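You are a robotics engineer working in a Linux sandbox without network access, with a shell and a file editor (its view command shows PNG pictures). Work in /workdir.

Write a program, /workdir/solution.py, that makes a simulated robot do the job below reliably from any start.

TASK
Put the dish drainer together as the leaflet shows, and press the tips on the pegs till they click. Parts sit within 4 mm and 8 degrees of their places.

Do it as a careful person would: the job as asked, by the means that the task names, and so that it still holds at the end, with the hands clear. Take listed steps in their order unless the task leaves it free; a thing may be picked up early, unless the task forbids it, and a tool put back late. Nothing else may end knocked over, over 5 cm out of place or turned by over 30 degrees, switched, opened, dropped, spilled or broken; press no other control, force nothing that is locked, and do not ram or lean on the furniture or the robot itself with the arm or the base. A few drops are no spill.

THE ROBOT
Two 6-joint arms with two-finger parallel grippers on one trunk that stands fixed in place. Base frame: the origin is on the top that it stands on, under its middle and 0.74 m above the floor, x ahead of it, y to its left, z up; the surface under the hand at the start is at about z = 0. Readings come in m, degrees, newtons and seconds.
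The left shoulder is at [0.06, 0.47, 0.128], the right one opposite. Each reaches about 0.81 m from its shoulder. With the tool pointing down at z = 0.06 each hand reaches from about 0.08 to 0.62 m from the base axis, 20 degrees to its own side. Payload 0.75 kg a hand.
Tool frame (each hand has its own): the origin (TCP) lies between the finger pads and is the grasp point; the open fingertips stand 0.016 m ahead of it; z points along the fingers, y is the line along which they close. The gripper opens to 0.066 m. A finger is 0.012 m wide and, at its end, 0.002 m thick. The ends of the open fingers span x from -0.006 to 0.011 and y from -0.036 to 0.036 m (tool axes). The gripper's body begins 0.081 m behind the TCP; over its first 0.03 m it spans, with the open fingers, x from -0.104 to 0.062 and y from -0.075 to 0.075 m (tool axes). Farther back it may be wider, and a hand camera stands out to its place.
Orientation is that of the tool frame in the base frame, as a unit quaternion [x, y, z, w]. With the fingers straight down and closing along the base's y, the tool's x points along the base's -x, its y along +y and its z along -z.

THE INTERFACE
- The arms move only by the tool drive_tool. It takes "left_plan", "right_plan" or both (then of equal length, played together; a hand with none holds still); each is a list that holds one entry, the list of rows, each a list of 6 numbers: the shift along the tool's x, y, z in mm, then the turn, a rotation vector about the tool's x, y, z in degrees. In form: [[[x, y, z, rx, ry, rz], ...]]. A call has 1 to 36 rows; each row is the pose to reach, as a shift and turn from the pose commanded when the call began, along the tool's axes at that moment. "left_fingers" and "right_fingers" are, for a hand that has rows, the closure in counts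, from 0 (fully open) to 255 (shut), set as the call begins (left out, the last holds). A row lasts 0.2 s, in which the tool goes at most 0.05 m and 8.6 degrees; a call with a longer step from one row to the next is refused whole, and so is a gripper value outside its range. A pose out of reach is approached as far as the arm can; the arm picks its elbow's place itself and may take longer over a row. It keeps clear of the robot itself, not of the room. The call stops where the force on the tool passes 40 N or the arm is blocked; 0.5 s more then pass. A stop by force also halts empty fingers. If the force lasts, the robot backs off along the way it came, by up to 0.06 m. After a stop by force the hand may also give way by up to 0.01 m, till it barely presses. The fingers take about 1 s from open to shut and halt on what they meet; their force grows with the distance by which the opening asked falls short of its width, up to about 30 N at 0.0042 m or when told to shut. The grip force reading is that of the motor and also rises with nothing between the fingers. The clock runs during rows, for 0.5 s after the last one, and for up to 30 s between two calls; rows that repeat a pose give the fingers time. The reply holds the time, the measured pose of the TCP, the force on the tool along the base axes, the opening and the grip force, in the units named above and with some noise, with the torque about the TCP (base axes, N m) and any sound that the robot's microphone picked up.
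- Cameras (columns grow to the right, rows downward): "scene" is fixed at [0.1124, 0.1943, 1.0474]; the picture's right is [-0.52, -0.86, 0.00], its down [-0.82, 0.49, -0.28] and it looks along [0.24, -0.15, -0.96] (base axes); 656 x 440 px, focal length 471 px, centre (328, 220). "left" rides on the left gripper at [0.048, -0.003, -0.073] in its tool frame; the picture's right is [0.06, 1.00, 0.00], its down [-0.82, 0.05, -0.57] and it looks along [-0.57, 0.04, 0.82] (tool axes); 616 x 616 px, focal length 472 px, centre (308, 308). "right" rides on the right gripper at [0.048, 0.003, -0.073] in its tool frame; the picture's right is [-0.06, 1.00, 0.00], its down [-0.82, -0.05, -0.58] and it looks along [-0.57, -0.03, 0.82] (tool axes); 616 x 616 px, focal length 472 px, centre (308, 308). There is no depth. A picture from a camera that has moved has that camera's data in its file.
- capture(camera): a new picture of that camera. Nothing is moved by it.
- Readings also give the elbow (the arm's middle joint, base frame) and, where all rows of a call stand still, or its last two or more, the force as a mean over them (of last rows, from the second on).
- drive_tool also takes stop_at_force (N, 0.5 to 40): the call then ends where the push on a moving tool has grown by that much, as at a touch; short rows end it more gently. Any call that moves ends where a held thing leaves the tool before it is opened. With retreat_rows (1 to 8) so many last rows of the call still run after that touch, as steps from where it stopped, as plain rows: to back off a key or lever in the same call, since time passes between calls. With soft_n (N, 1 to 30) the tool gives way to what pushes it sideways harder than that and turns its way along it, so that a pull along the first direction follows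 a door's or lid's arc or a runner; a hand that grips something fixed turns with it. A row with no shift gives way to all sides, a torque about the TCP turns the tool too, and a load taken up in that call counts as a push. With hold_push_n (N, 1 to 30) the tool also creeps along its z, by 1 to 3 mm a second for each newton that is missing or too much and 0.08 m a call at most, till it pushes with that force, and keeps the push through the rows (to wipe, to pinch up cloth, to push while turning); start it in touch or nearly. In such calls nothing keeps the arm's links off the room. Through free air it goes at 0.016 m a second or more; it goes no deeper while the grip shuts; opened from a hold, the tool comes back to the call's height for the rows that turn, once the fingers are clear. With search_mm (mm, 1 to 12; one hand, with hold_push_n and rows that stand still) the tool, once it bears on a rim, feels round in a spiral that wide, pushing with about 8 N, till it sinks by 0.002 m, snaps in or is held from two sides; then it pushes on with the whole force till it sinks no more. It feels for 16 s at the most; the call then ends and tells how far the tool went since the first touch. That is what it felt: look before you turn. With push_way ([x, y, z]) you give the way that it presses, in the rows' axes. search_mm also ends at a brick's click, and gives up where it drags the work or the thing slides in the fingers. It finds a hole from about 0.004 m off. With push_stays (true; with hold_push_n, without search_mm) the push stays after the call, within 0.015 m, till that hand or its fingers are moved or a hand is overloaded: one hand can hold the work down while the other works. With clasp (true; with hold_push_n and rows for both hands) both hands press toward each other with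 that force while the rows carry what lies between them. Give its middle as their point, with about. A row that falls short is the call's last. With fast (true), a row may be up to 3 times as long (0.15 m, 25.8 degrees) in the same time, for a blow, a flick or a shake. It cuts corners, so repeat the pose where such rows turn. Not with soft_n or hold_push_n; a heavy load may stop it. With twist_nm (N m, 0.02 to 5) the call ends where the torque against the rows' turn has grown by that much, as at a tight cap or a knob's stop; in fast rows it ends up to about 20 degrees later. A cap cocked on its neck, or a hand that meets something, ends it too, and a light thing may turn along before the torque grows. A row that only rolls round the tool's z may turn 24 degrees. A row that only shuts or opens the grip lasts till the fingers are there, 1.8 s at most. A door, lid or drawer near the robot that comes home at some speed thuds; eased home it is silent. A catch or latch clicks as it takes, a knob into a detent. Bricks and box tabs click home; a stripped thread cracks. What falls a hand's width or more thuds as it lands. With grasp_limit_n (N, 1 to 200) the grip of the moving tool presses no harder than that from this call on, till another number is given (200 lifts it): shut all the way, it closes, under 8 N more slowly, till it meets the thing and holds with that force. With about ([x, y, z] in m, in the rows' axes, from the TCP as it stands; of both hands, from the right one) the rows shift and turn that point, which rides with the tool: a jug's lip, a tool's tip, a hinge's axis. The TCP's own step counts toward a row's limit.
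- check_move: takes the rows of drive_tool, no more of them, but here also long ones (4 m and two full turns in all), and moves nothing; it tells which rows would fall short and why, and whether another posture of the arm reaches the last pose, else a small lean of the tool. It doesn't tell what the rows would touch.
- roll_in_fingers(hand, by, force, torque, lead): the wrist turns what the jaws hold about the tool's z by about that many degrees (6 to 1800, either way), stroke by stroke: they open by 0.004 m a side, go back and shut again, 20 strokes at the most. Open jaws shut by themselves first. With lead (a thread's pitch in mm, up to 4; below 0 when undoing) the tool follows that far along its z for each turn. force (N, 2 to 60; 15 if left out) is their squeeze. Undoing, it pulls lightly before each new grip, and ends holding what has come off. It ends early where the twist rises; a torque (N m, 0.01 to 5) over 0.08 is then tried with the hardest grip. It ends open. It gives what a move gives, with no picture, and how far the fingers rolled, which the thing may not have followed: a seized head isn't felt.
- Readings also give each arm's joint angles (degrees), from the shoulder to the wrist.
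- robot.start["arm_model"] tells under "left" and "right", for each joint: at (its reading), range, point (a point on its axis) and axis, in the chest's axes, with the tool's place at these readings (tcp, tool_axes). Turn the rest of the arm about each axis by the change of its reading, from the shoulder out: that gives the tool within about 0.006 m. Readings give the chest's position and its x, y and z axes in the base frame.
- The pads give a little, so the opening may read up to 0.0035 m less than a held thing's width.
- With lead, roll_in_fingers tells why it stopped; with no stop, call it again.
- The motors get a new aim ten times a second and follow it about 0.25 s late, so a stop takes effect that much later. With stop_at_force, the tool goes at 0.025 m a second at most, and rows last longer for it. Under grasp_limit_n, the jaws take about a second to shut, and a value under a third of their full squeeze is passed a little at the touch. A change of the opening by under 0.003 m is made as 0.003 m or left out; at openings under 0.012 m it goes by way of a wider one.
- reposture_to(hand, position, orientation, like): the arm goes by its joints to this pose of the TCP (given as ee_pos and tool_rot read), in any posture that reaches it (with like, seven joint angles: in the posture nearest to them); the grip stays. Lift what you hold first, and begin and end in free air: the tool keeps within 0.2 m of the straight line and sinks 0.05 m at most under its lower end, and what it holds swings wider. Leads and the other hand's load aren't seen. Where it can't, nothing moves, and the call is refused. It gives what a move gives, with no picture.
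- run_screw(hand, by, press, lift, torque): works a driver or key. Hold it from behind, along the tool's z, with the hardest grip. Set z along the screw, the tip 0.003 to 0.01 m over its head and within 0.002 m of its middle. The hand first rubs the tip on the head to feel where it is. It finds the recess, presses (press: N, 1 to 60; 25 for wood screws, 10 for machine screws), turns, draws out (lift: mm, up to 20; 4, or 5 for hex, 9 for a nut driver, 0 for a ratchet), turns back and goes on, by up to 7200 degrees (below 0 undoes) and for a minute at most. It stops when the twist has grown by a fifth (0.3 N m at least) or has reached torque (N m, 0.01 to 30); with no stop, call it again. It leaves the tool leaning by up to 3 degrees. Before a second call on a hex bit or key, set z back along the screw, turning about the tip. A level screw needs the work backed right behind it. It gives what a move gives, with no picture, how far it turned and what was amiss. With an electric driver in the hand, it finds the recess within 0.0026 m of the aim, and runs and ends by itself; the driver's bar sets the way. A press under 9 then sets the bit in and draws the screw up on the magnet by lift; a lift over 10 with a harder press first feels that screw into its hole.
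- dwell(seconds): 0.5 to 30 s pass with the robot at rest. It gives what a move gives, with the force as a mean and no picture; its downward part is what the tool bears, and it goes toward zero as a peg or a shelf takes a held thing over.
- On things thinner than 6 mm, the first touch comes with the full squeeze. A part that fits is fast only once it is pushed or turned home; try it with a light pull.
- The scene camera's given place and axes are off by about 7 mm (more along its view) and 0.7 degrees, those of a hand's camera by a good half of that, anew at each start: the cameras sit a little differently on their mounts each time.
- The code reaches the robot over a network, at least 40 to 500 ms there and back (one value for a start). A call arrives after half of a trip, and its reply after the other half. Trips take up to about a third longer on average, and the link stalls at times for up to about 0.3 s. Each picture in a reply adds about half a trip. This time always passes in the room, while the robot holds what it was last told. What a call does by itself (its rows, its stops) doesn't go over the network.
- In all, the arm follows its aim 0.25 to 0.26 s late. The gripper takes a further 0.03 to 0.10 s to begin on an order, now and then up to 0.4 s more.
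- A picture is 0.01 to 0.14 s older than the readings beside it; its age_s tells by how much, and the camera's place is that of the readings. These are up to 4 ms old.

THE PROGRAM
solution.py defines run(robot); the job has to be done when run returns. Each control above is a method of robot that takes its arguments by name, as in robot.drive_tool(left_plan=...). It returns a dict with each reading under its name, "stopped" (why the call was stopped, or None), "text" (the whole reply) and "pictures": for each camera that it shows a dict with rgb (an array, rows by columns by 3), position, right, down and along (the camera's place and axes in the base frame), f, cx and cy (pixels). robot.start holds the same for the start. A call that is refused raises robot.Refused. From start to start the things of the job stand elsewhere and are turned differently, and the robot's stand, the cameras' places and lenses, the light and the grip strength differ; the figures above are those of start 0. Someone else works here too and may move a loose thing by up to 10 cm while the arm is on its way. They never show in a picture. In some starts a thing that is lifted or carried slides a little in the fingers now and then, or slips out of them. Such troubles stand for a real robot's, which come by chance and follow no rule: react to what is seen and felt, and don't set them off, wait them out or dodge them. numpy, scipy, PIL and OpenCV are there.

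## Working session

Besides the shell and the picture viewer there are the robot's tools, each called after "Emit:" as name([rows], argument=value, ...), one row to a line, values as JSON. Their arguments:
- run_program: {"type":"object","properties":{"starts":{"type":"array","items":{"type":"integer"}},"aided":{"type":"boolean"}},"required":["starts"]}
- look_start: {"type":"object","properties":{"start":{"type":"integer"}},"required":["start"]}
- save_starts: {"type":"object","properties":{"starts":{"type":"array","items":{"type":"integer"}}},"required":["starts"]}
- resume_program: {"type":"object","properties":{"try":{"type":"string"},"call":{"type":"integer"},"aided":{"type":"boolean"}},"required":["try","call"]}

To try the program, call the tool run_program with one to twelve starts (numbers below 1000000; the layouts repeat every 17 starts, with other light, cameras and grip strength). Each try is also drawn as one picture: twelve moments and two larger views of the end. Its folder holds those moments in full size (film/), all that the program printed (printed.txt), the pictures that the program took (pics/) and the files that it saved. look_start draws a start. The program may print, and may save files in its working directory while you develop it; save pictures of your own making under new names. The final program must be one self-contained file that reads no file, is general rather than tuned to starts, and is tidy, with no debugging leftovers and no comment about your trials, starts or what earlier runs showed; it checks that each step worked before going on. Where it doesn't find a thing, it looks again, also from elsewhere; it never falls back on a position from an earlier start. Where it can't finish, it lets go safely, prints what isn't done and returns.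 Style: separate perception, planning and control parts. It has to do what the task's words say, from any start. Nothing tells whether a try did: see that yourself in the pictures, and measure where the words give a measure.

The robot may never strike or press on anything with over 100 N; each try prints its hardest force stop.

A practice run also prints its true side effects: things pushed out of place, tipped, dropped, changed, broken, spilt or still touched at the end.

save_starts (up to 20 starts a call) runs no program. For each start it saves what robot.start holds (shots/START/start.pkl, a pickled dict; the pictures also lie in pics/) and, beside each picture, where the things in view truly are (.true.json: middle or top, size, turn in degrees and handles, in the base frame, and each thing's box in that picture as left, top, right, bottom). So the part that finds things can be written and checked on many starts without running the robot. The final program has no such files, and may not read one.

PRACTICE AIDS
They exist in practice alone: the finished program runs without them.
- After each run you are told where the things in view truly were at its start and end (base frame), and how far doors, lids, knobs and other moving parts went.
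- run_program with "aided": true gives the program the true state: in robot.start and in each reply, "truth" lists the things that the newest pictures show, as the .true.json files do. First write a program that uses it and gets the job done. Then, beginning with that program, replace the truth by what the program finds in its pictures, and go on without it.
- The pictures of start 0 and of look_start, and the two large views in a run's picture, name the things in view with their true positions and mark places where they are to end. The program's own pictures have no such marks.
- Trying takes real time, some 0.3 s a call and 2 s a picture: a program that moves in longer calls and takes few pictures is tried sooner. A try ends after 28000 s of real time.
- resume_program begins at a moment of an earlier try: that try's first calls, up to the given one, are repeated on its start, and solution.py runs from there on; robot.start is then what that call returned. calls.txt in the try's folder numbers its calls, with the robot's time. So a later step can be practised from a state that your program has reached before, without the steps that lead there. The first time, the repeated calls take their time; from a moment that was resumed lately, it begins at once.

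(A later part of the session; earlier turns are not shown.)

```bash
cd /workdir && cat src/e_world.py src/f_search.py
```

```text
# ======================================================================================
# Perception 3: the world as far as it is known, kept up from readings and pictures.
# ======================================================================================

SIDES = ('left', 'right')
LEAST_SCORE, GOOD_SCORE = 0.22, 0.45
ROUND = ('peg', 'tip')
DEPTHS = {'hoop holder': 24, 'peg holder': 24, 'base': 20, 'cup': 86, 'peg': 10}  # mm that a part sits in each


def other(side):
    return SIDES[1 - SIDES.index(side)]


def body_shape(body):
    return Shape(*[prism.loft() for prism in body.prisms])


def finger_shape(side):
    sections = np.vstack([FINGER[:1] * [1, 0, 0, 0, 0], FINGER + [0, -1.5, 1.5, -0.5, 1.5]])
    return Shape(Loft(finger_rings(0, side, sections)[::-1], pitch=50))


ROBOT_SHAPES = {body: body_shape(body) for body in (UPPER_ARM, FOREARM, PALM, SHOULDER_STAND, TRUNK)}
FINGER_SHAPES = {side: finger_shape(side) for side in (1, -1)}


class World:
    """kinds: what each named thing is. lost: the things whose place isn't known, with all that sits in them.

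    hinted: those of them that have a place to be confirmed. last_seen: where each lost thing was, if it was ever found."""

    def __init__(self, robot):
        start = robot.start
        chest = pose(start['chest position'], from_axes(start['chest axes']))
        self.linkages = {side: Linkage(start['arm_model'][side], chest) for side in SIDES}
        self.belief = Belief(self.linkages)
        self.kinds, self.gaps, self.mounts, self.lenses = {}, {}, {}, {}
        for side in SIDES:
            shot = Shot(start['pictures'][side])
            self.gaps[side], self.lenses[side] = start[f'{side}_finger_gap'], (shot.f, shot.centre, shot.blocked.shape)
            self.mounts[side] = inverse(self.linkages[side].first_tool) @ shot.given
            self.belief.put(f'{side} camera', side, self.mounts[side], spread(2.8, 0.45))
        self.mounts['scene'] = Shot(start['pictures']['scene']).given
        self.belief.put('scene camera', None, self.mounts['scene'], spread((6, 6, 12), 0.7))
        self.claims, self.clicks = {side: [] for side in SIDES}, 0
        self.take_stock()

    def take_stock(self):
        for kind in ('base', 'leaflet', 'hoop holder', 'peg holder', 'cup'):
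            self.add(kind, kind, None, np.eye(4), flat_spread(30, 10))
        for k in range(len(HOLDER_PEGS)):
            self.add(f'tip {k + 1}', 'tip', None, np.eye(4), flat_spread(30, 0))
        self.lost, self.hinted, self.last_seen = set(self.kinds), set(), {}
        for k, x in enumerate(HOLDER_HOOPS):
            self.add(f'hoop {k + 1}', 'tall hoop', 'hoop holder', pose((x * MM, 0, HOLDER_Z * MM)), spread(0.4, (0.3, 1.2, 0.3)))
        for k, x in enumerate(HOLDER_PEGS):
            self.add(f'peg {k + 1}', 'peg', 'peg holder', pose((x * MM, 0, HOLDER_Z * MM)), spread(0.4, (1, 1, 0.01)))
        self.add('divider', 'divider', 'peg holder', pose((HOLDER_DIVIDER * MM, 0, HOLDER_Z * MM)),
                 spread((1.5, 0.5, 0.5), (1.5, 0.5, 0.5)))

    def listen(self, reply):
        self.clicks += any('heard' in line and ('snap' in line or 'click' in line) for line in reply['text'].split('\n'))

    def read(self, reply):
        self.listen(reply)
        for side in SIDES:
            T = pose(reply[f'{side}_ee_pos'], Rotation.from_quat(reply[f'{side}_tool_rot']).as_matrix())
            self.note_tool(side, T)
            self.gaps[side] = reply[f'{side}_finger_gap']

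    def note_tool(self, side, T):
        q = self.linkages[side].solve(T)
        travel = np.abs(q - self.belief.angles[side]).max()
        self.belief.loosen(side, np.diag(JOINT_DRIFT ** 2) * travel)
        self.belief.angles[side] = q

    def add(self, name, kind, parent, local, covariance):
        self.kinds[name] = kind
        self.belief.put(name, parent, local, covariance)

    def chain(self, name):
        """The thing after all that it sits in."""
        return self.chain(self.belief.parent[name]) + [name] if name in self.kinds else []

    def depth(self, name):
        return DEPTHS.get(self.kinds.get(self.belief.parent[name]), 0) * MM

    def lose(self, name):
        self.belief.attach(name, None)
        self.lost.add(name)
        self.last_seen[name] = self.pose(name)

    def known(self):
        return [name for name in self.kinds if (self.lost - self.hinted).isdisjoint(self.chain(name))]

    def children(self, parent):
        return [name for name in self.kinds if self.belief.parent[name] == parent]

    def pose(self, name):
        return self.belief.pose(name)

    def shape(self, name):
        kind, parent = self.kinds[name], self.belief.parent[name]
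        if kind == 'tip' and parent in SIDES:
            return tip_shape(float(np.clip(round(self.gaps[parent] / MM + 0.8, 1), 16, TIP_WIDTH)))
        return SHAPES[kind]

    def load(self, side):
        return next(iter(self.children(side)), None)

    def arm_bodies(self, side, q):
        frames = self.linkages[side].frames(q)
        return [(UPPER_ARM, frames[1]), (FOREARM, frames[2]), (PALM, frames[-1] @ Linkage.FLANGE)]

    def fixed_bodies(self):
        return [(TRUNK, np.eye(4))] + [(SHOULDER_STAND, pose(linkage.shoulder)) for linkage in self.linkages.values()]

    def arm_shapes(self, side):
        fingers = [(FINGER_SHAPES[s], self.pose(side) @ pose((0, s * self.gaps[side] / 2, 0))) for s in (1, -1)]
        return fingers + [(ROBOT_SHAPES[body], T) for body, T in self.arm_bodies(side, self.belief.joints(side))]

    def robot_shapes(self, camera):
        arms = [item for side in SIDES if side != camera for item in self.arm_shapes(side)]
        return arms + [(ROBOT_SHAPES[body], T) for body, T in self.fixed_bodies()]

    def covers(self, camera, name=None):
        """All that may hide the named thing from a camera, as shapes with their poses in the room."""
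        things = [(SHAPES[self.kinds[thing]], self.pose(thing)) for thing in self.known() if thing != name]
        return things + self.robot_shapes(camera)

    def block_fingers(self, lens, side):
        mount, doubt = self.belief.expect(side, f'{side} camera')
        margin = 4 + 1.5 * lens.f * np.sqrt(np.diag(doubt)[:3].max()) / 0.09
        for s in (1, -1):
            rings = apply(inverse(mount), finger_rings(self.gaps[side], s) * MM)
            for k in range(len(rings) - 1):
                lens.block(rings[k:k + 2].reshape(-1, 3), margin)

    def lens(self, side):
        f, centre, size = self.lenses[side]
        lens = Lens(f, centre, np.zeros(size, np.uint8), UP)
        self.block_fingers(lens, side)
        return lens

    def develop(self, camera, picture):
        """Makes a picture the current one: the belief's 'picture' is then its camera's frame."""
        shot = Shot(picture)
        shot.camera = camera
        swung = np.eye(4) if camera in SIDES else inverse(self.mounts[camera]) @ shot.given
        self.belief.put('picture', f'{camera} camera', swung, spread(0.3, 0.06))
        if camera in SIDES:
            self.note_tool(camera, shot.given @ inverse(self.mounts[camera]))
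            self.block_fingers(shot, camera)
        else:
            back = inverse(self.pose('picture'))
            for shape, T in self.robot_shapes(camera):
                for loft in shape.lofts:
                    shot.block(apply(back @ T, loft.vertices), 5)
        return shot

    def covers_in(self, shot, name=None):
        back = inverse(self.pose('picture'))
        return [(shape, back @ T) for shape, T in self.covers(shot.camera, name)]

    def match(self, shot, name, slack=0.0):
        M, covariance = self.belief.expect('picture', name)
        return locate(shot, self.shape(name), M, covariance + slack, self.covers_in(shot, name))

    def freedom(self, name):
        """For each of its axes, whether a turn about it makes any difference to a thing."""
        return np.array([1, 1, 0.002 if self.kinds[name] in ROUND else 1])

    def slack(self, name):
        """How far a thing may have shifted unnoticed, for where it is."""
        parent, turning = self.belief.parent[name], self.freedom(name)
        if parent in SIDES:
            return spread(3, 6 * turning, inverse(self.belief.local[name])[:3, 3])
        if parent is None and lean_of(self.pose(name)) < 1:
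            return flat_spread(6, 3 * turning[2])
        return spread(1.5 if parent else 4, 2.5 * turning)

    def play(self, name, parent):
        """How far a part that was just let go may be from its seat."""
        if parent is None:
            return spread(3, 4 * self.freedom(name))
        return spread((0.8, 0.8, 0.5) if name in ('cup', 'divider') else 0.4, 1.8 * self.freedom(name), (0, 0, 0.01))

    def misfit(self, name, local):
        """How far a part is from a pose on its parent: its middle in m, and in degrees."""
        T, middle = inverse(local) @ self.belief.local[name], SHAPES[self.kinds[name]].middle
        twist = 0 if self.kinds[name] in ROUND else abs((yaw_of(T) + 90) % 180 - 90)
        return np.linalg.norm(apply(T, middle) - middle), np.hypot(lean_of(T), twist)

    def see(self, shot, name, least=LEAST_SCORE):
        """Measures a thing where it is expected, or near. Gives its score: 0 if it isn't there, None if out of view."""
        match = self.match(shot, name)
        if match.seen < 60 or match.share < 0.12:
            return None
        if match.score < GOOD_SCORE or match.strain > 18:
            wider = self.match(shot, name, self.slack(name))
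            gain = wider.score - match.score + (0.08 if match.strain > 18 else 0)
            if gain > 0.06 and wider.score > least + 0.05 and wider.strain < 25 and wider.seen >= 60:
                self.belief.loosen(name, self.slack(name))
                match = wider
        if match.score < least or match.strain > 30:
            return 0.0 if match.share > 0.35 else None
        self.belief.learn('picture', name, match)
        return match.score

    def see_chain(self, shot, name, least=LEAST_SCORE):
        """Measures what a thing sits in, then the thing."""
        return [self.see(shot, thing, least) for thing in self.chain(name)][-1]

    def choose_way_round(self, shot, name):
        """Of a thing that looks much the same from both ends, takes the way round that fits better."""
        before = self.match(shot, name).score
        self.belief.attach(name, None, spin('z', 180))
        if self.match(shot, name).score < before:
            self.belief.attach(name, None, spin('z', 180))

    def tallness(self, shot, hoop):
        """How much better a hoop fits as a tall one than as a low one."""
        M, covariance = self.belief.expect('picture', hoop)
        covers = self.covers_in(shot, hoop)
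        tall, low = (locate(shot, SHAPES[kind], M, covariance, covers).score for kind in ('tall hoop', 'low hoop'))
        return tall - low


# ======================================================================================
# Perception 4: searching a picture for things whose place isn't known.
# ======================================================================================

WORK_AREA = np.array([[0.02, -0.66], [0.78, 0.62]])
HINT_SCORE = 0.32
GRAIN = {'leaflet': 0.014, 'base': 0.011, 'hoop holder': 0.008, 'peg holder': 0.008, 'cup': 0.0045,
         'tall hoop': 0.005, 'low hoop': 0.005, 'divider': 0.006, 'peg': 0.004, 'tip': 0.004}


class Rest:
    """A way for a thing to rest on a level face, and the yaws (degrees) that then look different."""

    def __init__(self, kind, tilt=np.eye(4), yaws=(0, 360)):
        shape = SHAPES[kind]
        self.kind, self.pose = kind, raised(tilt, -apply(tilt, shape.vertices)[:, 2].min())
        self.middle = apply(self.pose, shape.middle)
        self.yaw_step = 1.3 * GRAIN[kind] / shape.reach * (yaws[1] > yaws[0])
        self.yaws = np.arange(*np.radians(yaws), self.yaw_step) if self.yaw_step else np.zeros(1)

    def at(self, places, yaws):
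        """Poses with the middle at each of the places, for each of the yaws."""
        T = np.repeat(about(2, yaws) @ pose(-self.middle) @ self.pose, len(places), 0)
        T[:, :3, 3] += np.tile(places, (len(yaws), 1))
        return T


STANDING = {'leaflet': Rest('leaflet', yaws=(-135, -45)), 'base': Rest('base'), 'peg holder': Rest('peg holder'),
            'hoop holder': Rest('hoop holder', yaws=(0, 180)), 'cup': Rest('cup', yaws=(0, 180)),
            'tip': Rest('tip', yaws=(0, 0))}


def grid_over(area, step, z):
    x, y = np.meshgrid(*[np.arange(low, high, step) for low, high in area.T])
    return np.c_[x.ravel(), y.ravel(), np.full(x.size, z)]


def in_plain_view(world, shot, points):
    Q = apply(inverse(world.pose('picture')), points)
    shown = shot.shows(Q)
    for shape, M in world.covers_in(shot):
        shown[shown] = ~shape.hides(M, Q[shown])
    return shown


def sweep(world, shot, rest, places, most):
    """The likeliest poses of a thing that rests in a given way, with its middle at one of the places."""
    shape, back, grain = SHAPES[rest.kind], inverse(world.pose('picture')), GRAIN[rest.kind]
    sectors = np.array_split(rest.yaws, int(np.ceil(np.ptp(rest.yaws) / 0.5)) or 1)
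    tiles = np.unique(np.floor(unit(apply(back, places))[:, :2] / 0.25), axis=0, return_inverse=True)[1].ravel()
    merits, poses = [np.zeros(0)], [np.zeros((0, 4, 4))]
    for near in (places[tiles == tile] for tile in np.unique(tiles)):
        for sector in sectors:
            M = back @ rest.at(near.mean(0, keepdims=True), sector.mean(keepdims=True))[0]
            edges = Edges(shot, shape, M, most=70, whole=True)
            if len(edges) >= 6:
                T = rest.at(near, sector)
                merit = edges.scan(back @ T, max(1.3, grain * shot.f / apply(M, shape.middle)[2]))
                best = np.argsort(-merit)[:60]
                merits.append(merit[best])
                poses.append(T[best])
    merits, poses, chosen = np.concatenate(merits), np.concatenate(poses), []
    corners = poses[:, :3, :3] @ shape.vertices[::len(shape.vertices) // 8].T + poses[:, :3, 3:]
    while len(chosen) < most and len(merits) and np.isfinite(merits.max()):
        best = merits.argmax()
        chosen.append(poses[best])
        merits[np.linalg.norm(corners - corners[best], axis=1).max(1) < 4 * grain] = -np.inf
    return chosen


def sightings(world, shot, rest, area=WORK_AREA, most=8):
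    """(match, pose in the room) for the likeliest places of a thing in a picture, the best first."""
    shape, grain, back = SHAPES[rest.kind], GRAIN[rest.kind], inverse(world.pose('picture'))
    places = grid_over(area, 1.3 * grain, rest.middle[2])
    if shape.reach > 0.15:
        places = places[shot.frames(apply(back, places))]
    else:
        places = places[in_plain_view(world, shot, places)]
    if not len(places):
        return []
    doubt = np.sqrt(np.diag(world.belief.expect(None, 'picture')[1]))
    tilt, depth = np.degrees(doubt[3:].max()), doubt[:3].max() / MM
    near = spread((grain / MM * 0.8, grain / MM * 0.8, depth + 0.3), (tilt, tilt, np.degrees(0.6 * rest.yaw_step) + 0.01))
    covers, found = world.covers_in(shot), []
    for T in sweep(world, shot, rest, places, most):
        about_middle = adjoint(pose(shape.middle, T[:3, :3].T))
        found.append((locate(shot, shape, back @ T, about_middle @ near @ about_middle.T, covers, 1), T))
    return sorted(found, key=lambda item: -item[0].score * min(1.0, item[0].share / 0.6))


def overlaps(world, kind, T):
    """Whether a thing at this pose would take the room of a known one."""
    balls = BODIES[kind].balls()
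    return any(BODIES[world.kinds[name]].gaps(moved(inverse(world.pose(name)) @ T, balls)).min() < -0.005
               for name in world.known())


def spot(world, shot, name, ruled_out):
    """Searches a picture for a lost thing, and puts it where it is likeliest. True if there is such a place."""
    kind = world.kinds[name]
    for match, T in sightings(world, shot, STANDING[kind]):
        if match.score < HINT_SCORE or match.share < 0.35 or overlaps(world, kind, T):
            continue
        if any(kind == wrong and np.linalg.norm(T[:3, 3] - place) < 0.02 for wrong, place in ruled_out):
            continue
        if name in world.last_seen and T[:3, 0] @ world.last_seen[name][:3, 0] < 0:
            T = T @ spin('z', 180)
        world.add(name, kind, None, T, flat_spread(15, 0 if kind in ROUND else 5) + spread(2, 0.5) * (kind == 'leaflet'))
        world.hinted.add(name)
        return True
    return False
```

```bash
cd /workdir && cat src/g_planner.py src/h_grasps.py
```

```text
# ======================================================================================
# Planning 1: room for the arm, routes through free air and places to look from.
# ======================================================================================

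PALM_BALLS, FOREARM_BALLS, ELBOW_BALLS = PALM.balls(), FOREARM.balls(), Prism((-90, -42, -32), (30, 42, 72)).balls()
JOINT_REACH = np.array([0.55, 0.55, 0.5, 0.3, 0.3, 0.11])  # metres that the hand goes for each radian, at most
FREE_AIR = 0.025
SIGHT = 0.55  # how far a hand's camera makes out the small parts
ROUTE_MARGINS = ((FREE_AIR, 0.15), (0.02, 0.05), (0.012, 0.02))  # the gap to keep, and how fast it grows from a way's ends
RESTS = np.radians([(waist, *fold, 0) for fold in ((-100, 85, 0, 90), (-150, 125, 0, 60)) for waist in (0, -15, 25, 50)])
UNSEEN = {'leaflet': UNSEEN_LEAFLET, **dict.fromkeys(('base', 'hoop holder', 'peg holder', 'cup'), UNSEEN_PARTS)}


def hand_body(gap):
    y = gap / 2 / MM
    return Body(Prism((-8, -y - 10, -10), (16, y + 10, 16)), Prism((-21, -y - 29, -74), (29, y + 29, -10)))


def stride(a, b):
    return np.linalg.norm((b - a) * JOINT_REACH, axis=-1)


class Planner:
    def __init__(self, world, side):
        self.world, self.side, self.linkage = world, side, world.linkages[side]
        self.random = np.random.default_rng(SIDES.index(side))

    def room(self, q):
        return self.linkage.room(q - self.world.belief.offsets[self.side])

    def obstacles(self, without=None):
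        """Bodies with their poses: the room, where lost things may stand, and the things that no hand holds."""
        world = self.world
        unseen = {UNSEEN[world.kinds[name]] for name in world.lost if world.kinds[name] in UNSEEN}
        return [(body, np.eye(4)) for body in (BEYOND_TABLE, *unseen)] + [
            (BODIES[world.kinds[name]], world.pose(name)) for name in world.known()
            if name != without and world.belief.parent[name] not in SIDES]

    def other_arm(self):
        """The other arm with its hand and load, as it stands and in the postures that it has claimed."""
        world, side = self.world, other(self.side)
        bodies, load = [], world.load(side)
        for q in [world.belief.joints(side), *world.claims[side]]:
            tool = world.linkages[side].tool(q)
            bodies += world.arm_bodies(side, q) + [(hand_body(world.gaps[side]), tool)]
            if load:
                bodies.append((BODIES[world.kinds[load]], tool @ world.belief.local[load]))
        return bodies

    def load_balls(self):
        name = self.world.load(self.side)
        if name is None:
            return np.zeros((0, 4))
        body = BODIES[self.world.kinds[name]]
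        return moved(self.world.belief.local[name], Prism(body.low / MM, body.high / MM).balls(0.005))

    def clearance(self, q, obstacles, gap=None, load=np.zeros((0, 4)), robot=()):
        """The least gap between this arm and anything else, for each row of joint angles.

        The robot's own parts count as nearer than they are, since it keeps its distance from itself."""
        frames = self.linkage.frames(q)
        tool = frames[-1] @ Linkage.FLANGE
        fingers = finger_balls(self.world.gaps[self.side] if gap is None else gap)
        bulk = moved(tool, np.vstack([PALM_BALLS, fingers[::9], load]))
        balls = np.concatenate([moved(tool, np.vstack([fingers, PALM_BALLS + [0, 0, 0, 0.004], load])),
                                moved(frames[2], FOREARM_BALLS), moved(frames[1], ELBOW_BALLS)], 1)
        least = (balls[..., 2] - balls[..., 3]).min(1)
        for body, T in obstacles:
            least = np.minimum(least, body.gaps(moved(inverse(T), balls)).min(1))
        for body, T in robot:
            least = np.minimum(least, body.gaps(moved(inverse(T), balls), 0.09).min(1) - 0.02)
        for body, T in self.world.fixed_bodies():
            least = np.minimum(least, body.gaps(moved(inverse(T), bulk), 0.08).min(1) - 0.01)
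        least = np.minimum(least, UPPER_ARM.gaps(moved(np.linalg.inv(frames[1]), bulk)).min(1))
        far_from_wrist = np.linalg.norm(bulk[0, :, :3] - frames[2][0, :3, 3], axis=1) > 0.095
        folded = FOREARM.gaps(moved(np.linalg.inv(frames[2]), bulk[:, far_from_wrist])).min(1)
        return np.minimum(least, np.where(folded < 0.008, folded - 0.008, 1.0))

    def route(self, goal, heed_other=True):
        """Corners of a way by the joints from where the arm is to the goal, or None."""
        start = self.world.belief.joints(self.side)
        obstacles, load, robot = self.obstacles(), self.load_balls(), self.other_arm() if heed_other else ()
        ends = self.clearance(np.array([start, goal]), obstacles, None, load, robot)
        if ends[1] < -0.008:
            return None

        def is_free(corners, air, slope):
            legs = [np.linspace(a, b, int(stride(a, b) / 0.014) + 2) for a, b in zip(corners, corners[1:])]
            q = np.vstack(legs)
            gone = np.r_[0, np.cumsum(stride(q[:-1], q[1:]))]
            needed = np.minimum(air, np.minimum(ends[0] + slope * gone, ends[1] + slope * (gone[-1] - gone))) - 0.002
            return all((self.clearance(q[k::4], obstacles, None, load, robot) > needed[k::4]).all()
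                       for k in range(min(4, len(q))))

        def lifted(q, degrees):
            return q - np.radians([0, degrees, 0, 0, 0, 0])

        def higher(q, height):
            p = self.linkage.solve(raised(self.linkage.tool(q), height))
            return p if self.room(p) > 0 and np.abs(p - q).max() < 1 else lifted(q, np.degrees(height / 0.55))
        heights = (0, 0.04, 0.09, 0.16)
        ways = [[start] + [higher(start, a)] * (a > 0) + [higher(goal, b)] * (b > 0) + [goal]
                for a in heights for b in heights]
        ways.sort(key=lambda way: sum(map(stride, way, way[1:])))
        for _ in range(90):
            a, b = higher(start, self.random.uniform(0, 0.2)), higher(goal, self.random.uniform(0, 0.2))
            detour = a + (b - a) * self.random.uniform(0, 1, 6) + self.random.normal([0, -0.35, 0.2, 0, 0, 0], 0.3)
            if self.room(detour) > 2:
                ways.append([start, a, detour, b, goal])
        return next((way[1:] for margins in ROUTE_MARGINS for way in ways if is_free(way, *margins)), None)

    def rests(self):
        """Postures out of the other arm's way."""
        return self.free_postures(RESTS * [1 if self.side == 'left' else -1, 1, 1, 1, 1, 1], len(RESTS), False)

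    def rests_that_show(self, cells, worth):
        """The same, those first that hide the least from the scene camera."""
        back = inverse(self.world.pose('scene camera'))
        Q, rests = apply(back, cells), self.rests()
        hidden = [np.any([ROBOT_SHAPES[body].hides(back @ T, Q) for body, T in self.world.arm_bodies(self.side, q)], 0)
                  for q in rests]
        return rests[np.argsort(hidden @ worth / worth.sum() + 0.03 * stride(self.world.belief.joints(self.side), rests))]

    def cameras(self, q):
        return self.linkage.tool(q) @ self.world.belief.local[f'{self.side} camera']

    def view_postures(self, target, distances, elevations, count=2500):
        """Joint angles from which the camera has a point in the clear upper part of its picture, the nearest first."""
        azimuth, roll = self.random.uniform(-np.pi, np.pi, (2, count))
        elevation = np.radians(self.random.uniform(*elevations, count))
        aim = about(2, azimuth) @ about(1, np.pi / 2 + elevation) @ about(2, roll)
        aim[:, :3, 3] = target - aim[:, :3, 2] * self.random.uniform(*distances, (count, 1))
        pitch = -9 if self.world.gaps[self.side] > 0.05 else -21
        tool = aim @ spin('x', pitch) @ inverse(self.world.belief.local[f'{self.side} camera'])
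        q, here = self.linkage.solve(tool), self.world.belief.joints(self.side)
        elsewhere = np.linalg.norm(aim[:, :3, 3] - self.cameras(here)[:3, 3], axis=1) > 0.08
        q = q[elsewhere & (self.room(q) > 5)]
        return q[np.argsort(stride(here, q))]

    def free_postures(self, q, most, heed_other):
        """Of many postures, the first ones that stand in free air."""
        obstacles, robot, free = self.obstacles(), self.other_arm() if heed_other else (), np.zeros((0, 6))
        for k in range(0, len(q), 80):
            batch = q[k:k + 80]
            free = np.r_[free, batch[self.clearance(batch, obstacles, None, self.load_balls(), robot) > FREE_AIR + 0.005]]
            if len(free) >= most:
                break
        return free[:most]

    def views_over(self, cells, worth, heed_other):
        """Postures for overlooking the table, those first that show the most of what is worth seeing."""
        targets = cells[self.random.choice(len(cells), 1500, p=worth ** 2 / (worth @ worth))]
        q = self.view_postures(targets, (0.26, 0.4), (45, 88), len(targets))
        lens, gains = self.world.lens(self.side), []
        for camera in self.cameras(q):
            Q = apply(inverse(camera), cells)
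            gains.append(worth @ (lens.shows(Q) * np.clip((SIGHT - np.linalg.norm(Q, axis=1)) / 0.15, 0, 1)))
        return self.free_postures(q[np.argsort(gains)[::-1]], 4, heed_other)

    def views_of(self, name, doubt, heed_other, distances=(0.17, 0.3), elevations=(25, 75)):
        """Postures for measuring a thing whose pose has this covariance, the most telling first."""
        world, side = self.world, self.side
        shape, T, lens = SHAPES[world.kinds[name]], world.pose(name), world.lens(side)
        q = self.free_postures(self.view_postures(apply(T, shape.middle), distances, elevations), 60, heed_other)
        here, covers, rated = world.belief.joints(side), world.covers(side, name), []
        for posture in [*q[:8], *q[8::5]]:
            back = inverse(self.cameras(posture))
            lens.up = back[:3, 2]
            edges = Edges(lens, shape, back @ T, [(cover, back @ place) for cover, place in covers], 120)
            if len(edges) >= 8:
                J = edges.linear(back @ T)[2]
                left = np.linalg.inv(np.linalg.inv(doubt) + J.T @ (J * edges.length[:, None]) / EDGE_RUN)
                error = np.sqrt(np.diag(left) @ np.r_[1, 1, 0.3, np.full(3, 0.04 ** 2)])
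                rated.append((np.log(error) + 0.5 * stride(here, posture), posture))
        return [posture for _, posture in sorted(rated, key=lambda item: item[0])]


# ======================================================================================
# Planning 2: how to hold a part so that it can be taken where it is and put where it belongs.
# ======================================================================================

FINGERS_DOWN = pose(rotation=np.diag([-1.0, 1.0, -1.0]))
BACK_OFF = 0.05   # the hand comes in along its fingers from this far
HOVER = 0.016     # a part is carried in and out this far over the rim that it has to clear


class Grasp:
    """A tool pose in a part's frame: the pads meet at the point (mm), depth ahead of the TCP."""

    def __init__(self, point, width, yaw=0.0, pitch=0.0, roll=0.0, depth=8.0, cost=0.0):
        self.point, self.width = np.array(point) * MM, width * MM
        self.tool = (pose(self.point) @ spin('z', yaw) @ FINGERS_DOWN @ spin('x', roll) @ spin('y', pitch)
                     @ pose((-PAD_X, 0, -depth * MM)))
        self.cost = cost + (pitch / 40) ** 2 + (roll / 35) ** 2
        self.wide, self.ajar = min(FULL_GAP, self.width + 18 * MM), self.width + 8 * MM


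def hoop_grasps(height):
    leans = np.arange(-50, 51, 12.5)
    return [Grasp((0, 0, height - 3), 6, 90, pitch, roll, 2) for pitch in leans for roll in leans]


PITCHES = np.arange(-70, 71, 10)
GRASPS = {
    'tall hoop': hoop_grasps(108), 'low hoop': hoop_grasps(71),
    'peg': [Grasp((0, 0, 92), 15, 0, pitch, depth=9) for pitch in PITCHES],
    'tip': [Grasp((0, 0, 12), 20, 0, pitch, depth=9) for pitch in PITCHES],
    'cup': [Grasp((0, 0, 74), 52, 90, pitch) for pitch in PITCHES]
           + [Grasp((0, 38.5, 80), 3, yaw, pitch, cost=1.5) for pitch in PITCHES for yaw in (0, 180)],
    'divider': [Grasp((0, 0, 101), 4, 0, pitch) for pitch in PITCHES]
               + [Grasp((0, 0, 97), 44.5, 90, pitch, depth=10, cost=1.5) for pitch in PITCHES],
}
SYMMETRIES = {kind: about(2, np.radians(np.arange(0, 360, 15 if kind in ('peg', 'tip') else 180))) for kind in GRASPS}


class Seat:
    """A place for a part: its pose on a parent (None: the table) and how deep it goes in."""

    def __init__(self, parent, local, depth_mm):
        self.parent, self.local, self.depth = parent, local, depth_mm * MM

    def pose(self, world):
        return world.pose(self.parent) @ self.local


class Transfer:
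    """One hand's way to take a part that it can then seat. turned: the part's turn in itself under the grasp."""

    def __init__(self, cost, side, name, grasp, turned, seat):
        self.cost, self.side, self.name, self.grasp, self.turned, self.seat = cost, side, name, grasp, turned, seat


class Stance:
    """Rates the tool poses at one end of a transfer, for each grasp and each turn of the part in itself."""

    def __init__(self, planner, name, grasps, T, depth, taking):
        kind = planner.world.kinds[name]
        self.planner, self.grasps, self.turns, self.taking = planner, grasps, SYMMETRIES[kind], taking
        self.obstacles, self.part = planner.obstacles(without=name), [(BODIES[kind], T)]
        tools = T @ self.turns[None] @ np.array([grasp.tool for grasp in grasps])[:, None]
        self.q = planner.linkage.solve(np.stack(stations(tools, depth), 2))
        room = planner.room(self.q).min(2)
        smooth = np.abs(self.q - self.q[:, :, :1]).max((2, 3)) < 0.9
        twist = 0.1 * self.q[:, :, 0, 3] ** 2 + 0.03 * self.q[:, :, 0, 5] ** 2
        self.bound = np.where((room > 2) & smooth, (np.maximum(22 - room, 0) / 12) ** 2 + twist, np.inf)

    def best(self, g):
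        """The least cost of a grasp here, and the turn that gives it."""
        order = np.argsort(self.bound[g])[:12]
        order = order[np.isfinite(self.bound[g, order])]
        if not len(order):
            return np.inf, None
        q, gap = self.q[g, order], self.grasps[g].wide if self.taking else self.grasps[g].ajar
        gaps = self.planner.clearance(q.reshape(-1, 6), self.obstacles, gap).reshape(len(order), -1).min(1)
        fits = self.planner.clearance(q[:, 0], self.part, gap) > 0
        cost = self.bound[g, order] + (np.maximum(0.012 - gaps, 0) / 0.006) ** 2
        cost = np.where(fits & (gaps > 0.001), cost, np.inf)
        return cost.min(), self.turns[order[cost.argmin()]]


def stations(tool, depth):
    """Poses on the two ways to and from a grasp: straight up with the part, and along the fingers without it."""
    return ([raised(tool, height) for height in np.linspace(0, depth + HOVER, 4)]
            + [tool @ pose((0, 0, -back)) for back in np.linspace(0, BACK_OFF, 4)[1:]])


def plan_transfer(planner, name, start, depth, seat, limit=np.inf):
    """The best transfer of a part that stands at start, depth deep in something; None if none beats the limit."""
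    grasps = GRASPS[planner.world.kinds[name]]
    source = Stance(planner, name, grasps, start, depth, True)
    target = Stance(planner, name, grasps, seat.pose(planner.world), seat.depth, False)
    own = np.array([grasp.cost for grasp in grasps])
    bounds, best = own + source.bound.min(1) + target.bound.min(1), None
    for g in np.argsort(bounds):
        if bounds[g] >= limit:
            break
        cost = own[g] + target.best(g)[0]
        if cost + source.bound[g].min() < limit:
            more, turned = source.best(g)
            if cost + more < limit:
                limit = cost + more
                best = Transfer(limit, planner.side, name, grasps[g], turned, seat)
    return best


def plan_seating(planner, grasp, seat):
    """The cost and the best turn in itself for seating the part as it really lies in the hand."""
    name, held = planner.world.load(planner.side), copy.copy(grasp)
    held.tool = inverse(planner.world.belief.local[name])
    stance = Stance(planner, name, [held], seat.pose(planner.world), seat.depth, False)
    stance.bound += stride(planner.world.belief.joints(planner.side), stance.q[:, :, 3])
    return stance.best(0)
```

```bash
cd /workdir && cat src/i_arm.py src/j_scout.py
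```

```text
# ======================================================================================
# Control 1: one arm. Postures are true joint angles; offsets, sag and friction are made up for here.
# ======================================================================================

FRICTION = np.radians([0.28, 0.6, 0.43, 0.12, 0.13, 0.25])  # how far each joint trails its aim
STIFFNESS = np.array([80.0, 265.0, 270.0, 35.0, 70.0, 15.0])  # N m for each radian
# How far each joint sags under the upper arm, the forearm and the hand when these stand out level.
SAG = np.radians([[0, 0, 0], [0.9, 0.55, 0], [0, 0.63, 0.1], [0, 0, 0.6], [0, 0, 0.3], [0, 0, 0]])
EMPTY_GAP = 1.2 * MM


class Failed(Exception):
    """A step didn't work out; the message says what was seen or felt."""


class Arm:
    """aim: the commanded joint angles. bias: how far they lie from the readings, beyond sag and friction."""

    def __init__(self, robot, world, side):
        self.robot, self.world, self.side = robot, world, side
        self.linkage, self.planner = world.linkages[side], Planner(world, side)
        self.reply, self.bias = robot.start, np.zeros(6)
        self.lose_aim()

    @property
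    def joints(self):
        return self.world.belief.joints(self.side)

    @property
    def tool(self):
        return self.world.pose(self.side)

    @property
    def gap(self):
        return self.world.gaps[self.side]

    @property
    def force(self):
        return np.linalg.norm(self.reply[f'{self.side}_force'])

    def lose_aim(self):
        self.aim, self.aim_is_sure = self.world.belief.angles[self.side].copy(), False

    def call(self, control, **arguments):
        try:
            self.reply = control(**arguments)
        except self.robot.Refused as refusal:
            raise Failed(f'the {self.side} arm refused a move: {refusal}') from None
        self.world.read(self.reply)
        if self.reply['stopped'] or 'out of reach' in self.reply['text']:
            self.lose_aim()
            raise Failed(f'the {self.side} arm stopped: {self.reply["stopped"] or "out of reach"}')

    def restate_aim(self):
        """Rows count from the commanded pose, which no reading gives; this sets it outright."""
        T = self.linkage.tool(self.aim)
        self.call(self.robot.reposture_to, hand=self.side, position=T[:3, 3].tolist(),
                  orientation=Rotation.from_matrix(T[:3, :3]).as_quat().tolist(),
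                  like=list(self.reply[f'{self.side}_joint angles']))
        self.aim_is_sure = True

    def send(self, aims, **options):
        """Takes the command through these joint angles, with rows in between where a step is too long."""
        fine = [self.aim]
        for aim in aims:
            step = step_of(inverse(self.linkage.tool(fine[-1])) @ self.linkage.tool(aim))
            count = int(max(np.linalg.norm(step[:3]) / 0.042, np.linalg.norm(step[3:]) / np.radians(7.2))) + 1
            fine.extend(np.linspace(fine[-1], aim, count + 1)[1:])
        for k in range(1, len(fine), 20):
            back = inverse(self.linkage.tool(self.aim))
            steps = np.array([step_of(back @ T) for T in self.linkage.tool(np.array(fine[k:k + 20]))])
            rows = np.c_[steps[:, :3] / MM, np.degrees(steps[:, 3:])].round(3).tolist()
            self.aim = fine[k:k + 20][-1]
            self.call(self.robot.drive_tool, **{f'{self.side}_plan': [rows]}, **options)

    def aim_for(self, q):
        frames = self.linkage.frames(q)
        levers = np.cross(UP, [frames[k][:3, 0] for k in (1, 2, 5)])
        sag = (SAG * (levers @ self.linkage.jacobian(q)[3:]).T).sum(1)
        return q - self.world.belief.offsets[self.side] - sag + self.bias

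    def follow(self, path, touching=False, force=np.zeros(3)):
        """Goes through postures, one for each row, with a force (base axes) on what the tool touches."""
        start, way, aims = self.joints, np.zeros(6), []
        wind = self.linkage.jacobian(start)[:3].T @ force / STIFFNESS
        for last, q in zip([start, *path], path):
            way = np.clip(way + (q - last) / np.radians(0.04), -1, 1)
            aims.append(self.aim_for(q) + wind + FRICTION * way)
        self.send(aims + aims[-1:])
        MOVES.append((self.side, touching, len(path), start, np.array(path[-1]), self.joints, way, aims[-1] - FRICTION * way - path[-1] + self.world.belief.offsets[self.side], self.world.load(self.side)))  # dev
        if not touching:
            self.bias += (0.25 if self.aim_is_sure else 0.7) * (np.abs(way) == 1) * (path[-1] - self.joints)

    def leg(self, a, b, pace):
        """Rows from one posture to another by the joints, easing in and out."""
        T = self.linkage.tool(np.linspace(a, b, 21))
        length = np.linalg.norm(np.diff(T[:, :3, 3], axis=0), axis=1).max() * 20
        angle = np.linalg.norm(turn_vector(T[1:, :3, :3] @ T[:-1, :3, :3].transpose(0, 2, 1)), axis=1).max() * 20
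        cruise = max(length / 0.036, angle / np.radians(6.6), 1e-6) / pace
        count = int(np.ceil(cruise)) + (2 if cruise > 2 else 0)
        speed = np.minimum(1, np.minimum(np.arange(count) + 1, count - np.arange(count)) / 2)
        return list(a + (b - a) * (np.cumsum(speed) / speed.sum())[:, None])

    def travel(self, corners):
        corners, pace = [self.joints, *corners], 0.8 if self.world.load(self.side) else 1.0
        self.follow([q for a, b in zip(corners, corners[1:]) for q in self.leg(a, b, pace)])
        if not self.aim_is_sure:
            self.aim, self.bias = self.aim_for(corners[-1]) - self.bias, np.zeros(6)
            self.restate_aim()

    def line(self, start, goal, step):
        """Postures along the straight line between two poses of the tool."""
        change = step_of(inverse(start) @ goal)
        count = int(np.ceil(max(np.linalg.norm(change[:3]) / step, np.linalg.norm(change[3:]) / np.radians(3), 1e-6)))
        return list(self.linkage.solve(np.array([start @ motion(change * (k + 1) / count) for k in range(count)])))

    def slide(self, goal, step=0.01, touching=False):
        self.follow(self.line(self.tool, goal, step), touching)

    def retreat(self, pose_at):
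        """Goes along a straight way, given by its poses from 0 to 1, as far as the nearest free air."""
        q = self.linkage.solve(np.array([pose_at(share) for share in np.linspace(0, 1.5, 10)]))
        q = q[:max(1, np.argmin(np.r_[self.planner.room(q) > 0, False]))]
        gaps = self.planner.clearance(q, self.planner.obstacles(), None, self.planner.load_balls())
        best = np.argmax(np.minimum(gaps, 0.014))
        if best:
            self.slide(self.linkage.tool(q[best]), 0.008, touching=True)

    def miss(self, goal, point=(0, 0, 0)):
        return apply(self.tool, point) - apply(goal, point)

    def settle(self, goal, tolerance, point=(0, 0, 0), tries=5):
        """Corrects until a point that rides with the tool is where the goal pose has it."""
        for _ in range(tries):
            twist = turn_vector(goal[:3, :3] @ self.tool[:3, :3].T)
            if np.linalg.norm(self.miss(goal, point) * [1, 1, 0.6]) < tolerance and np.linalg.norm(twist) < 0.015:
                return
            change = self.linkage.solve(goal) - self.joints
            change[np.abs(change) * JOINT_REACH < 0.35 * tolerance] = 0
            self.follow([self.joints + change])

    def push(self, goal, force):
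        """Holds the tool at a pose with this force (base axes) on what it touches."""
        q = self.linkage.solve(goal)
        wind = self.linkage.jacobian(q)[:3].T @ force / STIFFNESS
        self.send([self.aim_for(q) + wind + FRICTION * np.tanh(wind / FRICTION)] * 2)

    def set_gap(self, gap):
        counts = int(np.clip(round(255 * (1 - gap / FULL_GAP)), 0, 255))
        self.send([self.aim] * 2, **{f'{self.side}_fingers': counts})


# ======================================================================================
# Control 2: the two arms together, and looking for things with them.
# ======================================================================================

SURE_SCORE = 0.33
CELLS = grid_over(WORK_AREA, 0.03, 0.025)


class Crew:
    """Moves the arms without getting in each other's way, and takes the pictures."""

    def __init__(self, robot, world):
        self.robot, self.world = robot, world
        self.arms = {side: Arm(robot, world, side) for side in SIDES}

    def look(self, camera):
        reply = self.robot.capture(camera=camera)
        self.world.listen(reply)
        return self.world.develop(camera, reply['pictures'][camera])

    def may_shift(self, side):
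        return not self.world.claims[side]

    def go(self, side, postures):
        """Moves to the first of the postures that has a free way; the other arm makes room if it must and may."""
        arm = self.arms[side]
        for goal in postures[:4]:
            corners = arm.planner.route(goal)
            if corners is None and self.may_shift(other(side)) and arm.planner.route(goal, False) is not None:
                self.park(other(side))
                corners = arm.planner.route(goal)
            if corners is not None:
                arm.travel(corners)
                return True
        return False

    def park(self, side, postures=None):
        arm = self.arms[side]
        for goal in arm.planner.rests() if postures is None else postures:
            corners = arm.planner.route(goal) if stride(arm.joints, goal) > 0.05 else []
            if corners is not None:
                return arm.travel(corners) if corners else None

    def clear_view(self, worth):
        """Moves the arms out of the scene camera's view of the cells that are worth seeing."""
        for side in filter(self.may_shift, SIDES):
            self.park(side, self.arms[side].planner.rests_that_show(CELLS, worth))

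    def claim(self, side, tools):
        """Clears the other arm out of these poses of a tool, and keeps it out."""
        arm = self.arms[side]
        q = arm.linkage.solve(np.array(tools))
        if arm.planner.clearance(q, [], robot=arm.planner.other_arm()).min() < arm.planner.clearance(q, []).min():
            self.park(other(side))
        self.world.claims[side] = list(q)

    def drop_claims(self):
        self.world.claims = {side: [] for side in SIDES}

    def free_sides(self, point):
        """The hands that can be sent to look at a point, the nearer first."""
        return sorted(filter(self.may_shift, SIDES), key=lambda side: (
            self.world.load(side) is not None, np.linalg.norm(self.world.linkages[side].shoulder - point)))

    def look_from(self, side, choose):
        """A picture from one of the postures that choose(planner, heed_other) gives, or None."""
        arm = self.arms[side]
        if self.world.load(side) is None and arm.gap < FULL_GAP - 3 * MM:
            arm.set_gap(FULL_GAP)
        return self.look(side) if self.go(side, choose(arm.planner, not self.may_shift(other(side)))) else None

    def view(self, side, name, doubt, **ranges):
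        """A picture of a thing from a new and telling place, or None."""
        return self.look_from(side, lambda planner, heed_other: planner.views_of(name, doubt, heed_other, **ranges))


class Scout:
    """Finds the things, and finds them again when they have been moved."""

    def __init__(self, crew):
        self.crew, self.world = crew, crew.world

    def survey(self):
        world, crew, everywhere = self.world, self.crew, np.ones(len(CELLS))
        crew.clear_view(everywhere)
        self.find(['base'])
        for side in SIDES:
            self.calibrate(side)
        crew.clear_view(everywhere)
        world.see(crew.look('scene'), 'base', SURE_SCORE)
        self.find([name for name in world.kinds if name in world.lost])
        self.sort_hoops()

    def check(self, name):
        """Looks at a thing from near by. True if it is there; None if it can't be got into view."""
        world, scores = self.world, []
        near, sides = 0.2 + 0.6 * SHAPES[world.kinds[name]].reach, self.crew.free_sides(world.pose(name)[:3, 3])
        for side, farther, lowest in [(side, *way) for way in ((0.1, 40), (0.25, 20)) for side in sides]:
            shot = self.crew.view(side, name, spread(5, 3), distances=(near, near + farther), elevations=(lowest, 80))
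            if shot is not None:
                if name in ('base', 'peg holder') and name in world.hinted and name not in world.last_seen:
                    world.choose_way_round(shot, name)
                scores.append(world.see_chain(shot, name, SURE_SCORE - 0.06 * len(scores)))
                if scores[-1] or scores.count(0.0) == 2:
                    break
        note('  check', name, scores)  # dev
        return any(scores) or (False if 0.0 in scores else None)

    def confirm(self, name):
        """Whether a thing really is where a picture hinted at it: it has to show from two places."""
        world, before = self.world, self.world.belief.state()
        found = self.check(name) and self.check(name)
        if found:
            world.lost.remove(name)
        else:
            world.belief.restore(before)
        world.hinted.remove(name)
        return found

    def calibrate(self, side, views=4):
        """Looks at the base from unlike postures, which shows the joints' offsets and the camera's mount."""
        world, arm, done = self.world, self.crew.arms[side], []
        for _ in range(views):
            q = arm.planner.view_postures(world.pose('base')[:3, 3], (0.25, 0.36), (40, 85))
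            q = arm.planner.free_postures(q, 200, heed_other=False)
            novelty = np.min([np.linalg.norm((q - p) * [1, 1, 1, 1, 1, 0.6], axis=1) for p in done]
                             + [np.full(len(q), 1.3)], 0)
            if self.crew.go(side, q[np.argsort(stride(arm.joints, q) - 2 * novelty)]):
                done.append(arm.joints)
                if world.see(self.crew.look(side), 'base', SURE_SCORE) == 0:
                    self.trace('base')

    def sort_hoops(self):
        """Tells the tall hoops from the low ones."""
        world = self.world
        tallness = dict.fromkeys(world.children('hoop holder'), 0.0)
        for side in self.crew.free_sides(world.pose('hoop holder')[:3, 3])[:1] * 4:
            shot = self.crew.view(side, 'hoop 2', spread(5, 3), distances=(0.26, 0.36), elevations=(30, 60))
            if shot is not None and world.see(shot, 'hoop holder') == 0:
                self.trace('hoop holder')
            elif shot is not None:
                for hoop in tallness:
                    tallness[hoop] += world.tallness(shot, hoop)
                hoops = sorted(tallness, key=tallness.get)
                world.kinds.update(zip(hoops, ['low hoop'] * 2 + ['tall hoop'] * 2))
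                note('tallness', tallness)  # dev
                if tallness[hoops[2]] - tallness[hoops[1]] > 0.2:
                    return
        if 'low hoop' not in world.kinds.values():
            raise Failed("the tall hoops couldn't be told from the low ones")

    def find(self, names):
        """Looks for lost things: from above, then all over the table with the hands."""
        world, ruled_out = self.world, []
        world.hinted.clear()
        first = NPIC[0]  # dev
        for shot in self.search_shots([world.last_seen[name][:3, 3] for name in names if name in world.last_seen]):
            if any(world.kinds[name] not in STANDING for name in names):  # dev
                note('LOOKING for', names, [world.last_seen[name][:3, 3] for name in names])  # dev
                if NPIC[0] > first + 5: raise SystemExit  # dev
                continue  # dev
            for name in [name for name in names if name in world.lost and spot(world, shot, name, ruled_out)]:
                if self.confirm(name) is False:
                    ruled_out.append((world.kinds[name], world.pose(name)[:3, 3]))
            if world.lost.isdisjoint(names):
                return
        raise Failed(f"the {' and the '.join(name for name in names if name in world.lost)} couldn't be found")

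    def search_shots(self, places):
        """Pictures that cover more and more of the table, round some places first."""
        crew, world = self.crew, self.world
        worth = sum([1 / (0.15 + np.linalg.norm(CELLS - place, axis=1)) ** 2 for place in places], np.ones(len(CELLS)))
        for count in range(24):
            if count in (0, 1, 8):
                if count:
                    crew.clear_view(worth)
                shot = crew.look('scene')
            else:
                target = CELLS[np.random.default_rng(count).choice(len(CELLS), p=worth ** 2 / (worth @ worth))]
                shot = crew.look_from(crew.free_sides(target)[0],
                                      lambda planner, heed_other: planner.views_over(CELLS, worth, heed_other))
            if shot is not None:
                Q = apply(inverse(world.pose('picture')), CELLS)
                if shot.camera in SIDES:
                    near = np.linalg.norm(Q, axis=1) < SIGHT - 0.07
                    worth[near & shot.shows(Q)] *= 0.5
                    worth[near & in_plain_view(world, shot, CELLS)] *= 0.3
                else:
                    worth[in_plain_view(world, shot, CELLS)] *= 0.4
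                yield shot

    def trace(self, name):
        """Looks for a thing that wasn't seen where it should be, and first for what it should sit in."""
        world = self.world
        for thing in world.chain(name):
            world.belief.loosen(thing, world.slack(thing))
            if thing in world.lost or self.check(thing):
                continue
            if world.belief.parent[thing] not in SIDES:
                world.lose(thing)
                self.find([thing])

    def inspect(self, name, seat):
        """Whether a part that was let go sits in its seat."""
        world = self.world
        seen = [world.see_chain(self.crew.look(side), name) for side in SIDES]
        for _ in range(3):
            shift, angle = world.misfit(name, seat.local)
            note('final', name, seen, '%.1f mm %.1f deg' % (shift * 1000, angle), step_of(inverse(seat.local) @ world.belief.local[name])[:3] * 1000)  # dev
            if any(score and score > SURE_SCORE for score in seen) and shift < 0.0035 and angle < 6:
                return True
            world.belief.loosen(name, world.slack(name))
            if not self.check(name):
                raise Missing(name)
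            seen = [1.0]
        return False

    def review(self):
        """Checks from above that all stands where it did, and finds what doesn't."""
        world, shot = self.world, self.crew.look('scene')
        loose = [name for name in world.known() if world.belief.parent[name] is None]
        matches = {name: world.match(shot, name, flat_spread(2, 1)) for name in loose}
        if world.lost:
            self.find([name for name in world.kinds if name in world.lost])
        for name, match in matches.items():
            if match.share > 0.6 and match.score < 0.25:
                self.trace(name)
```

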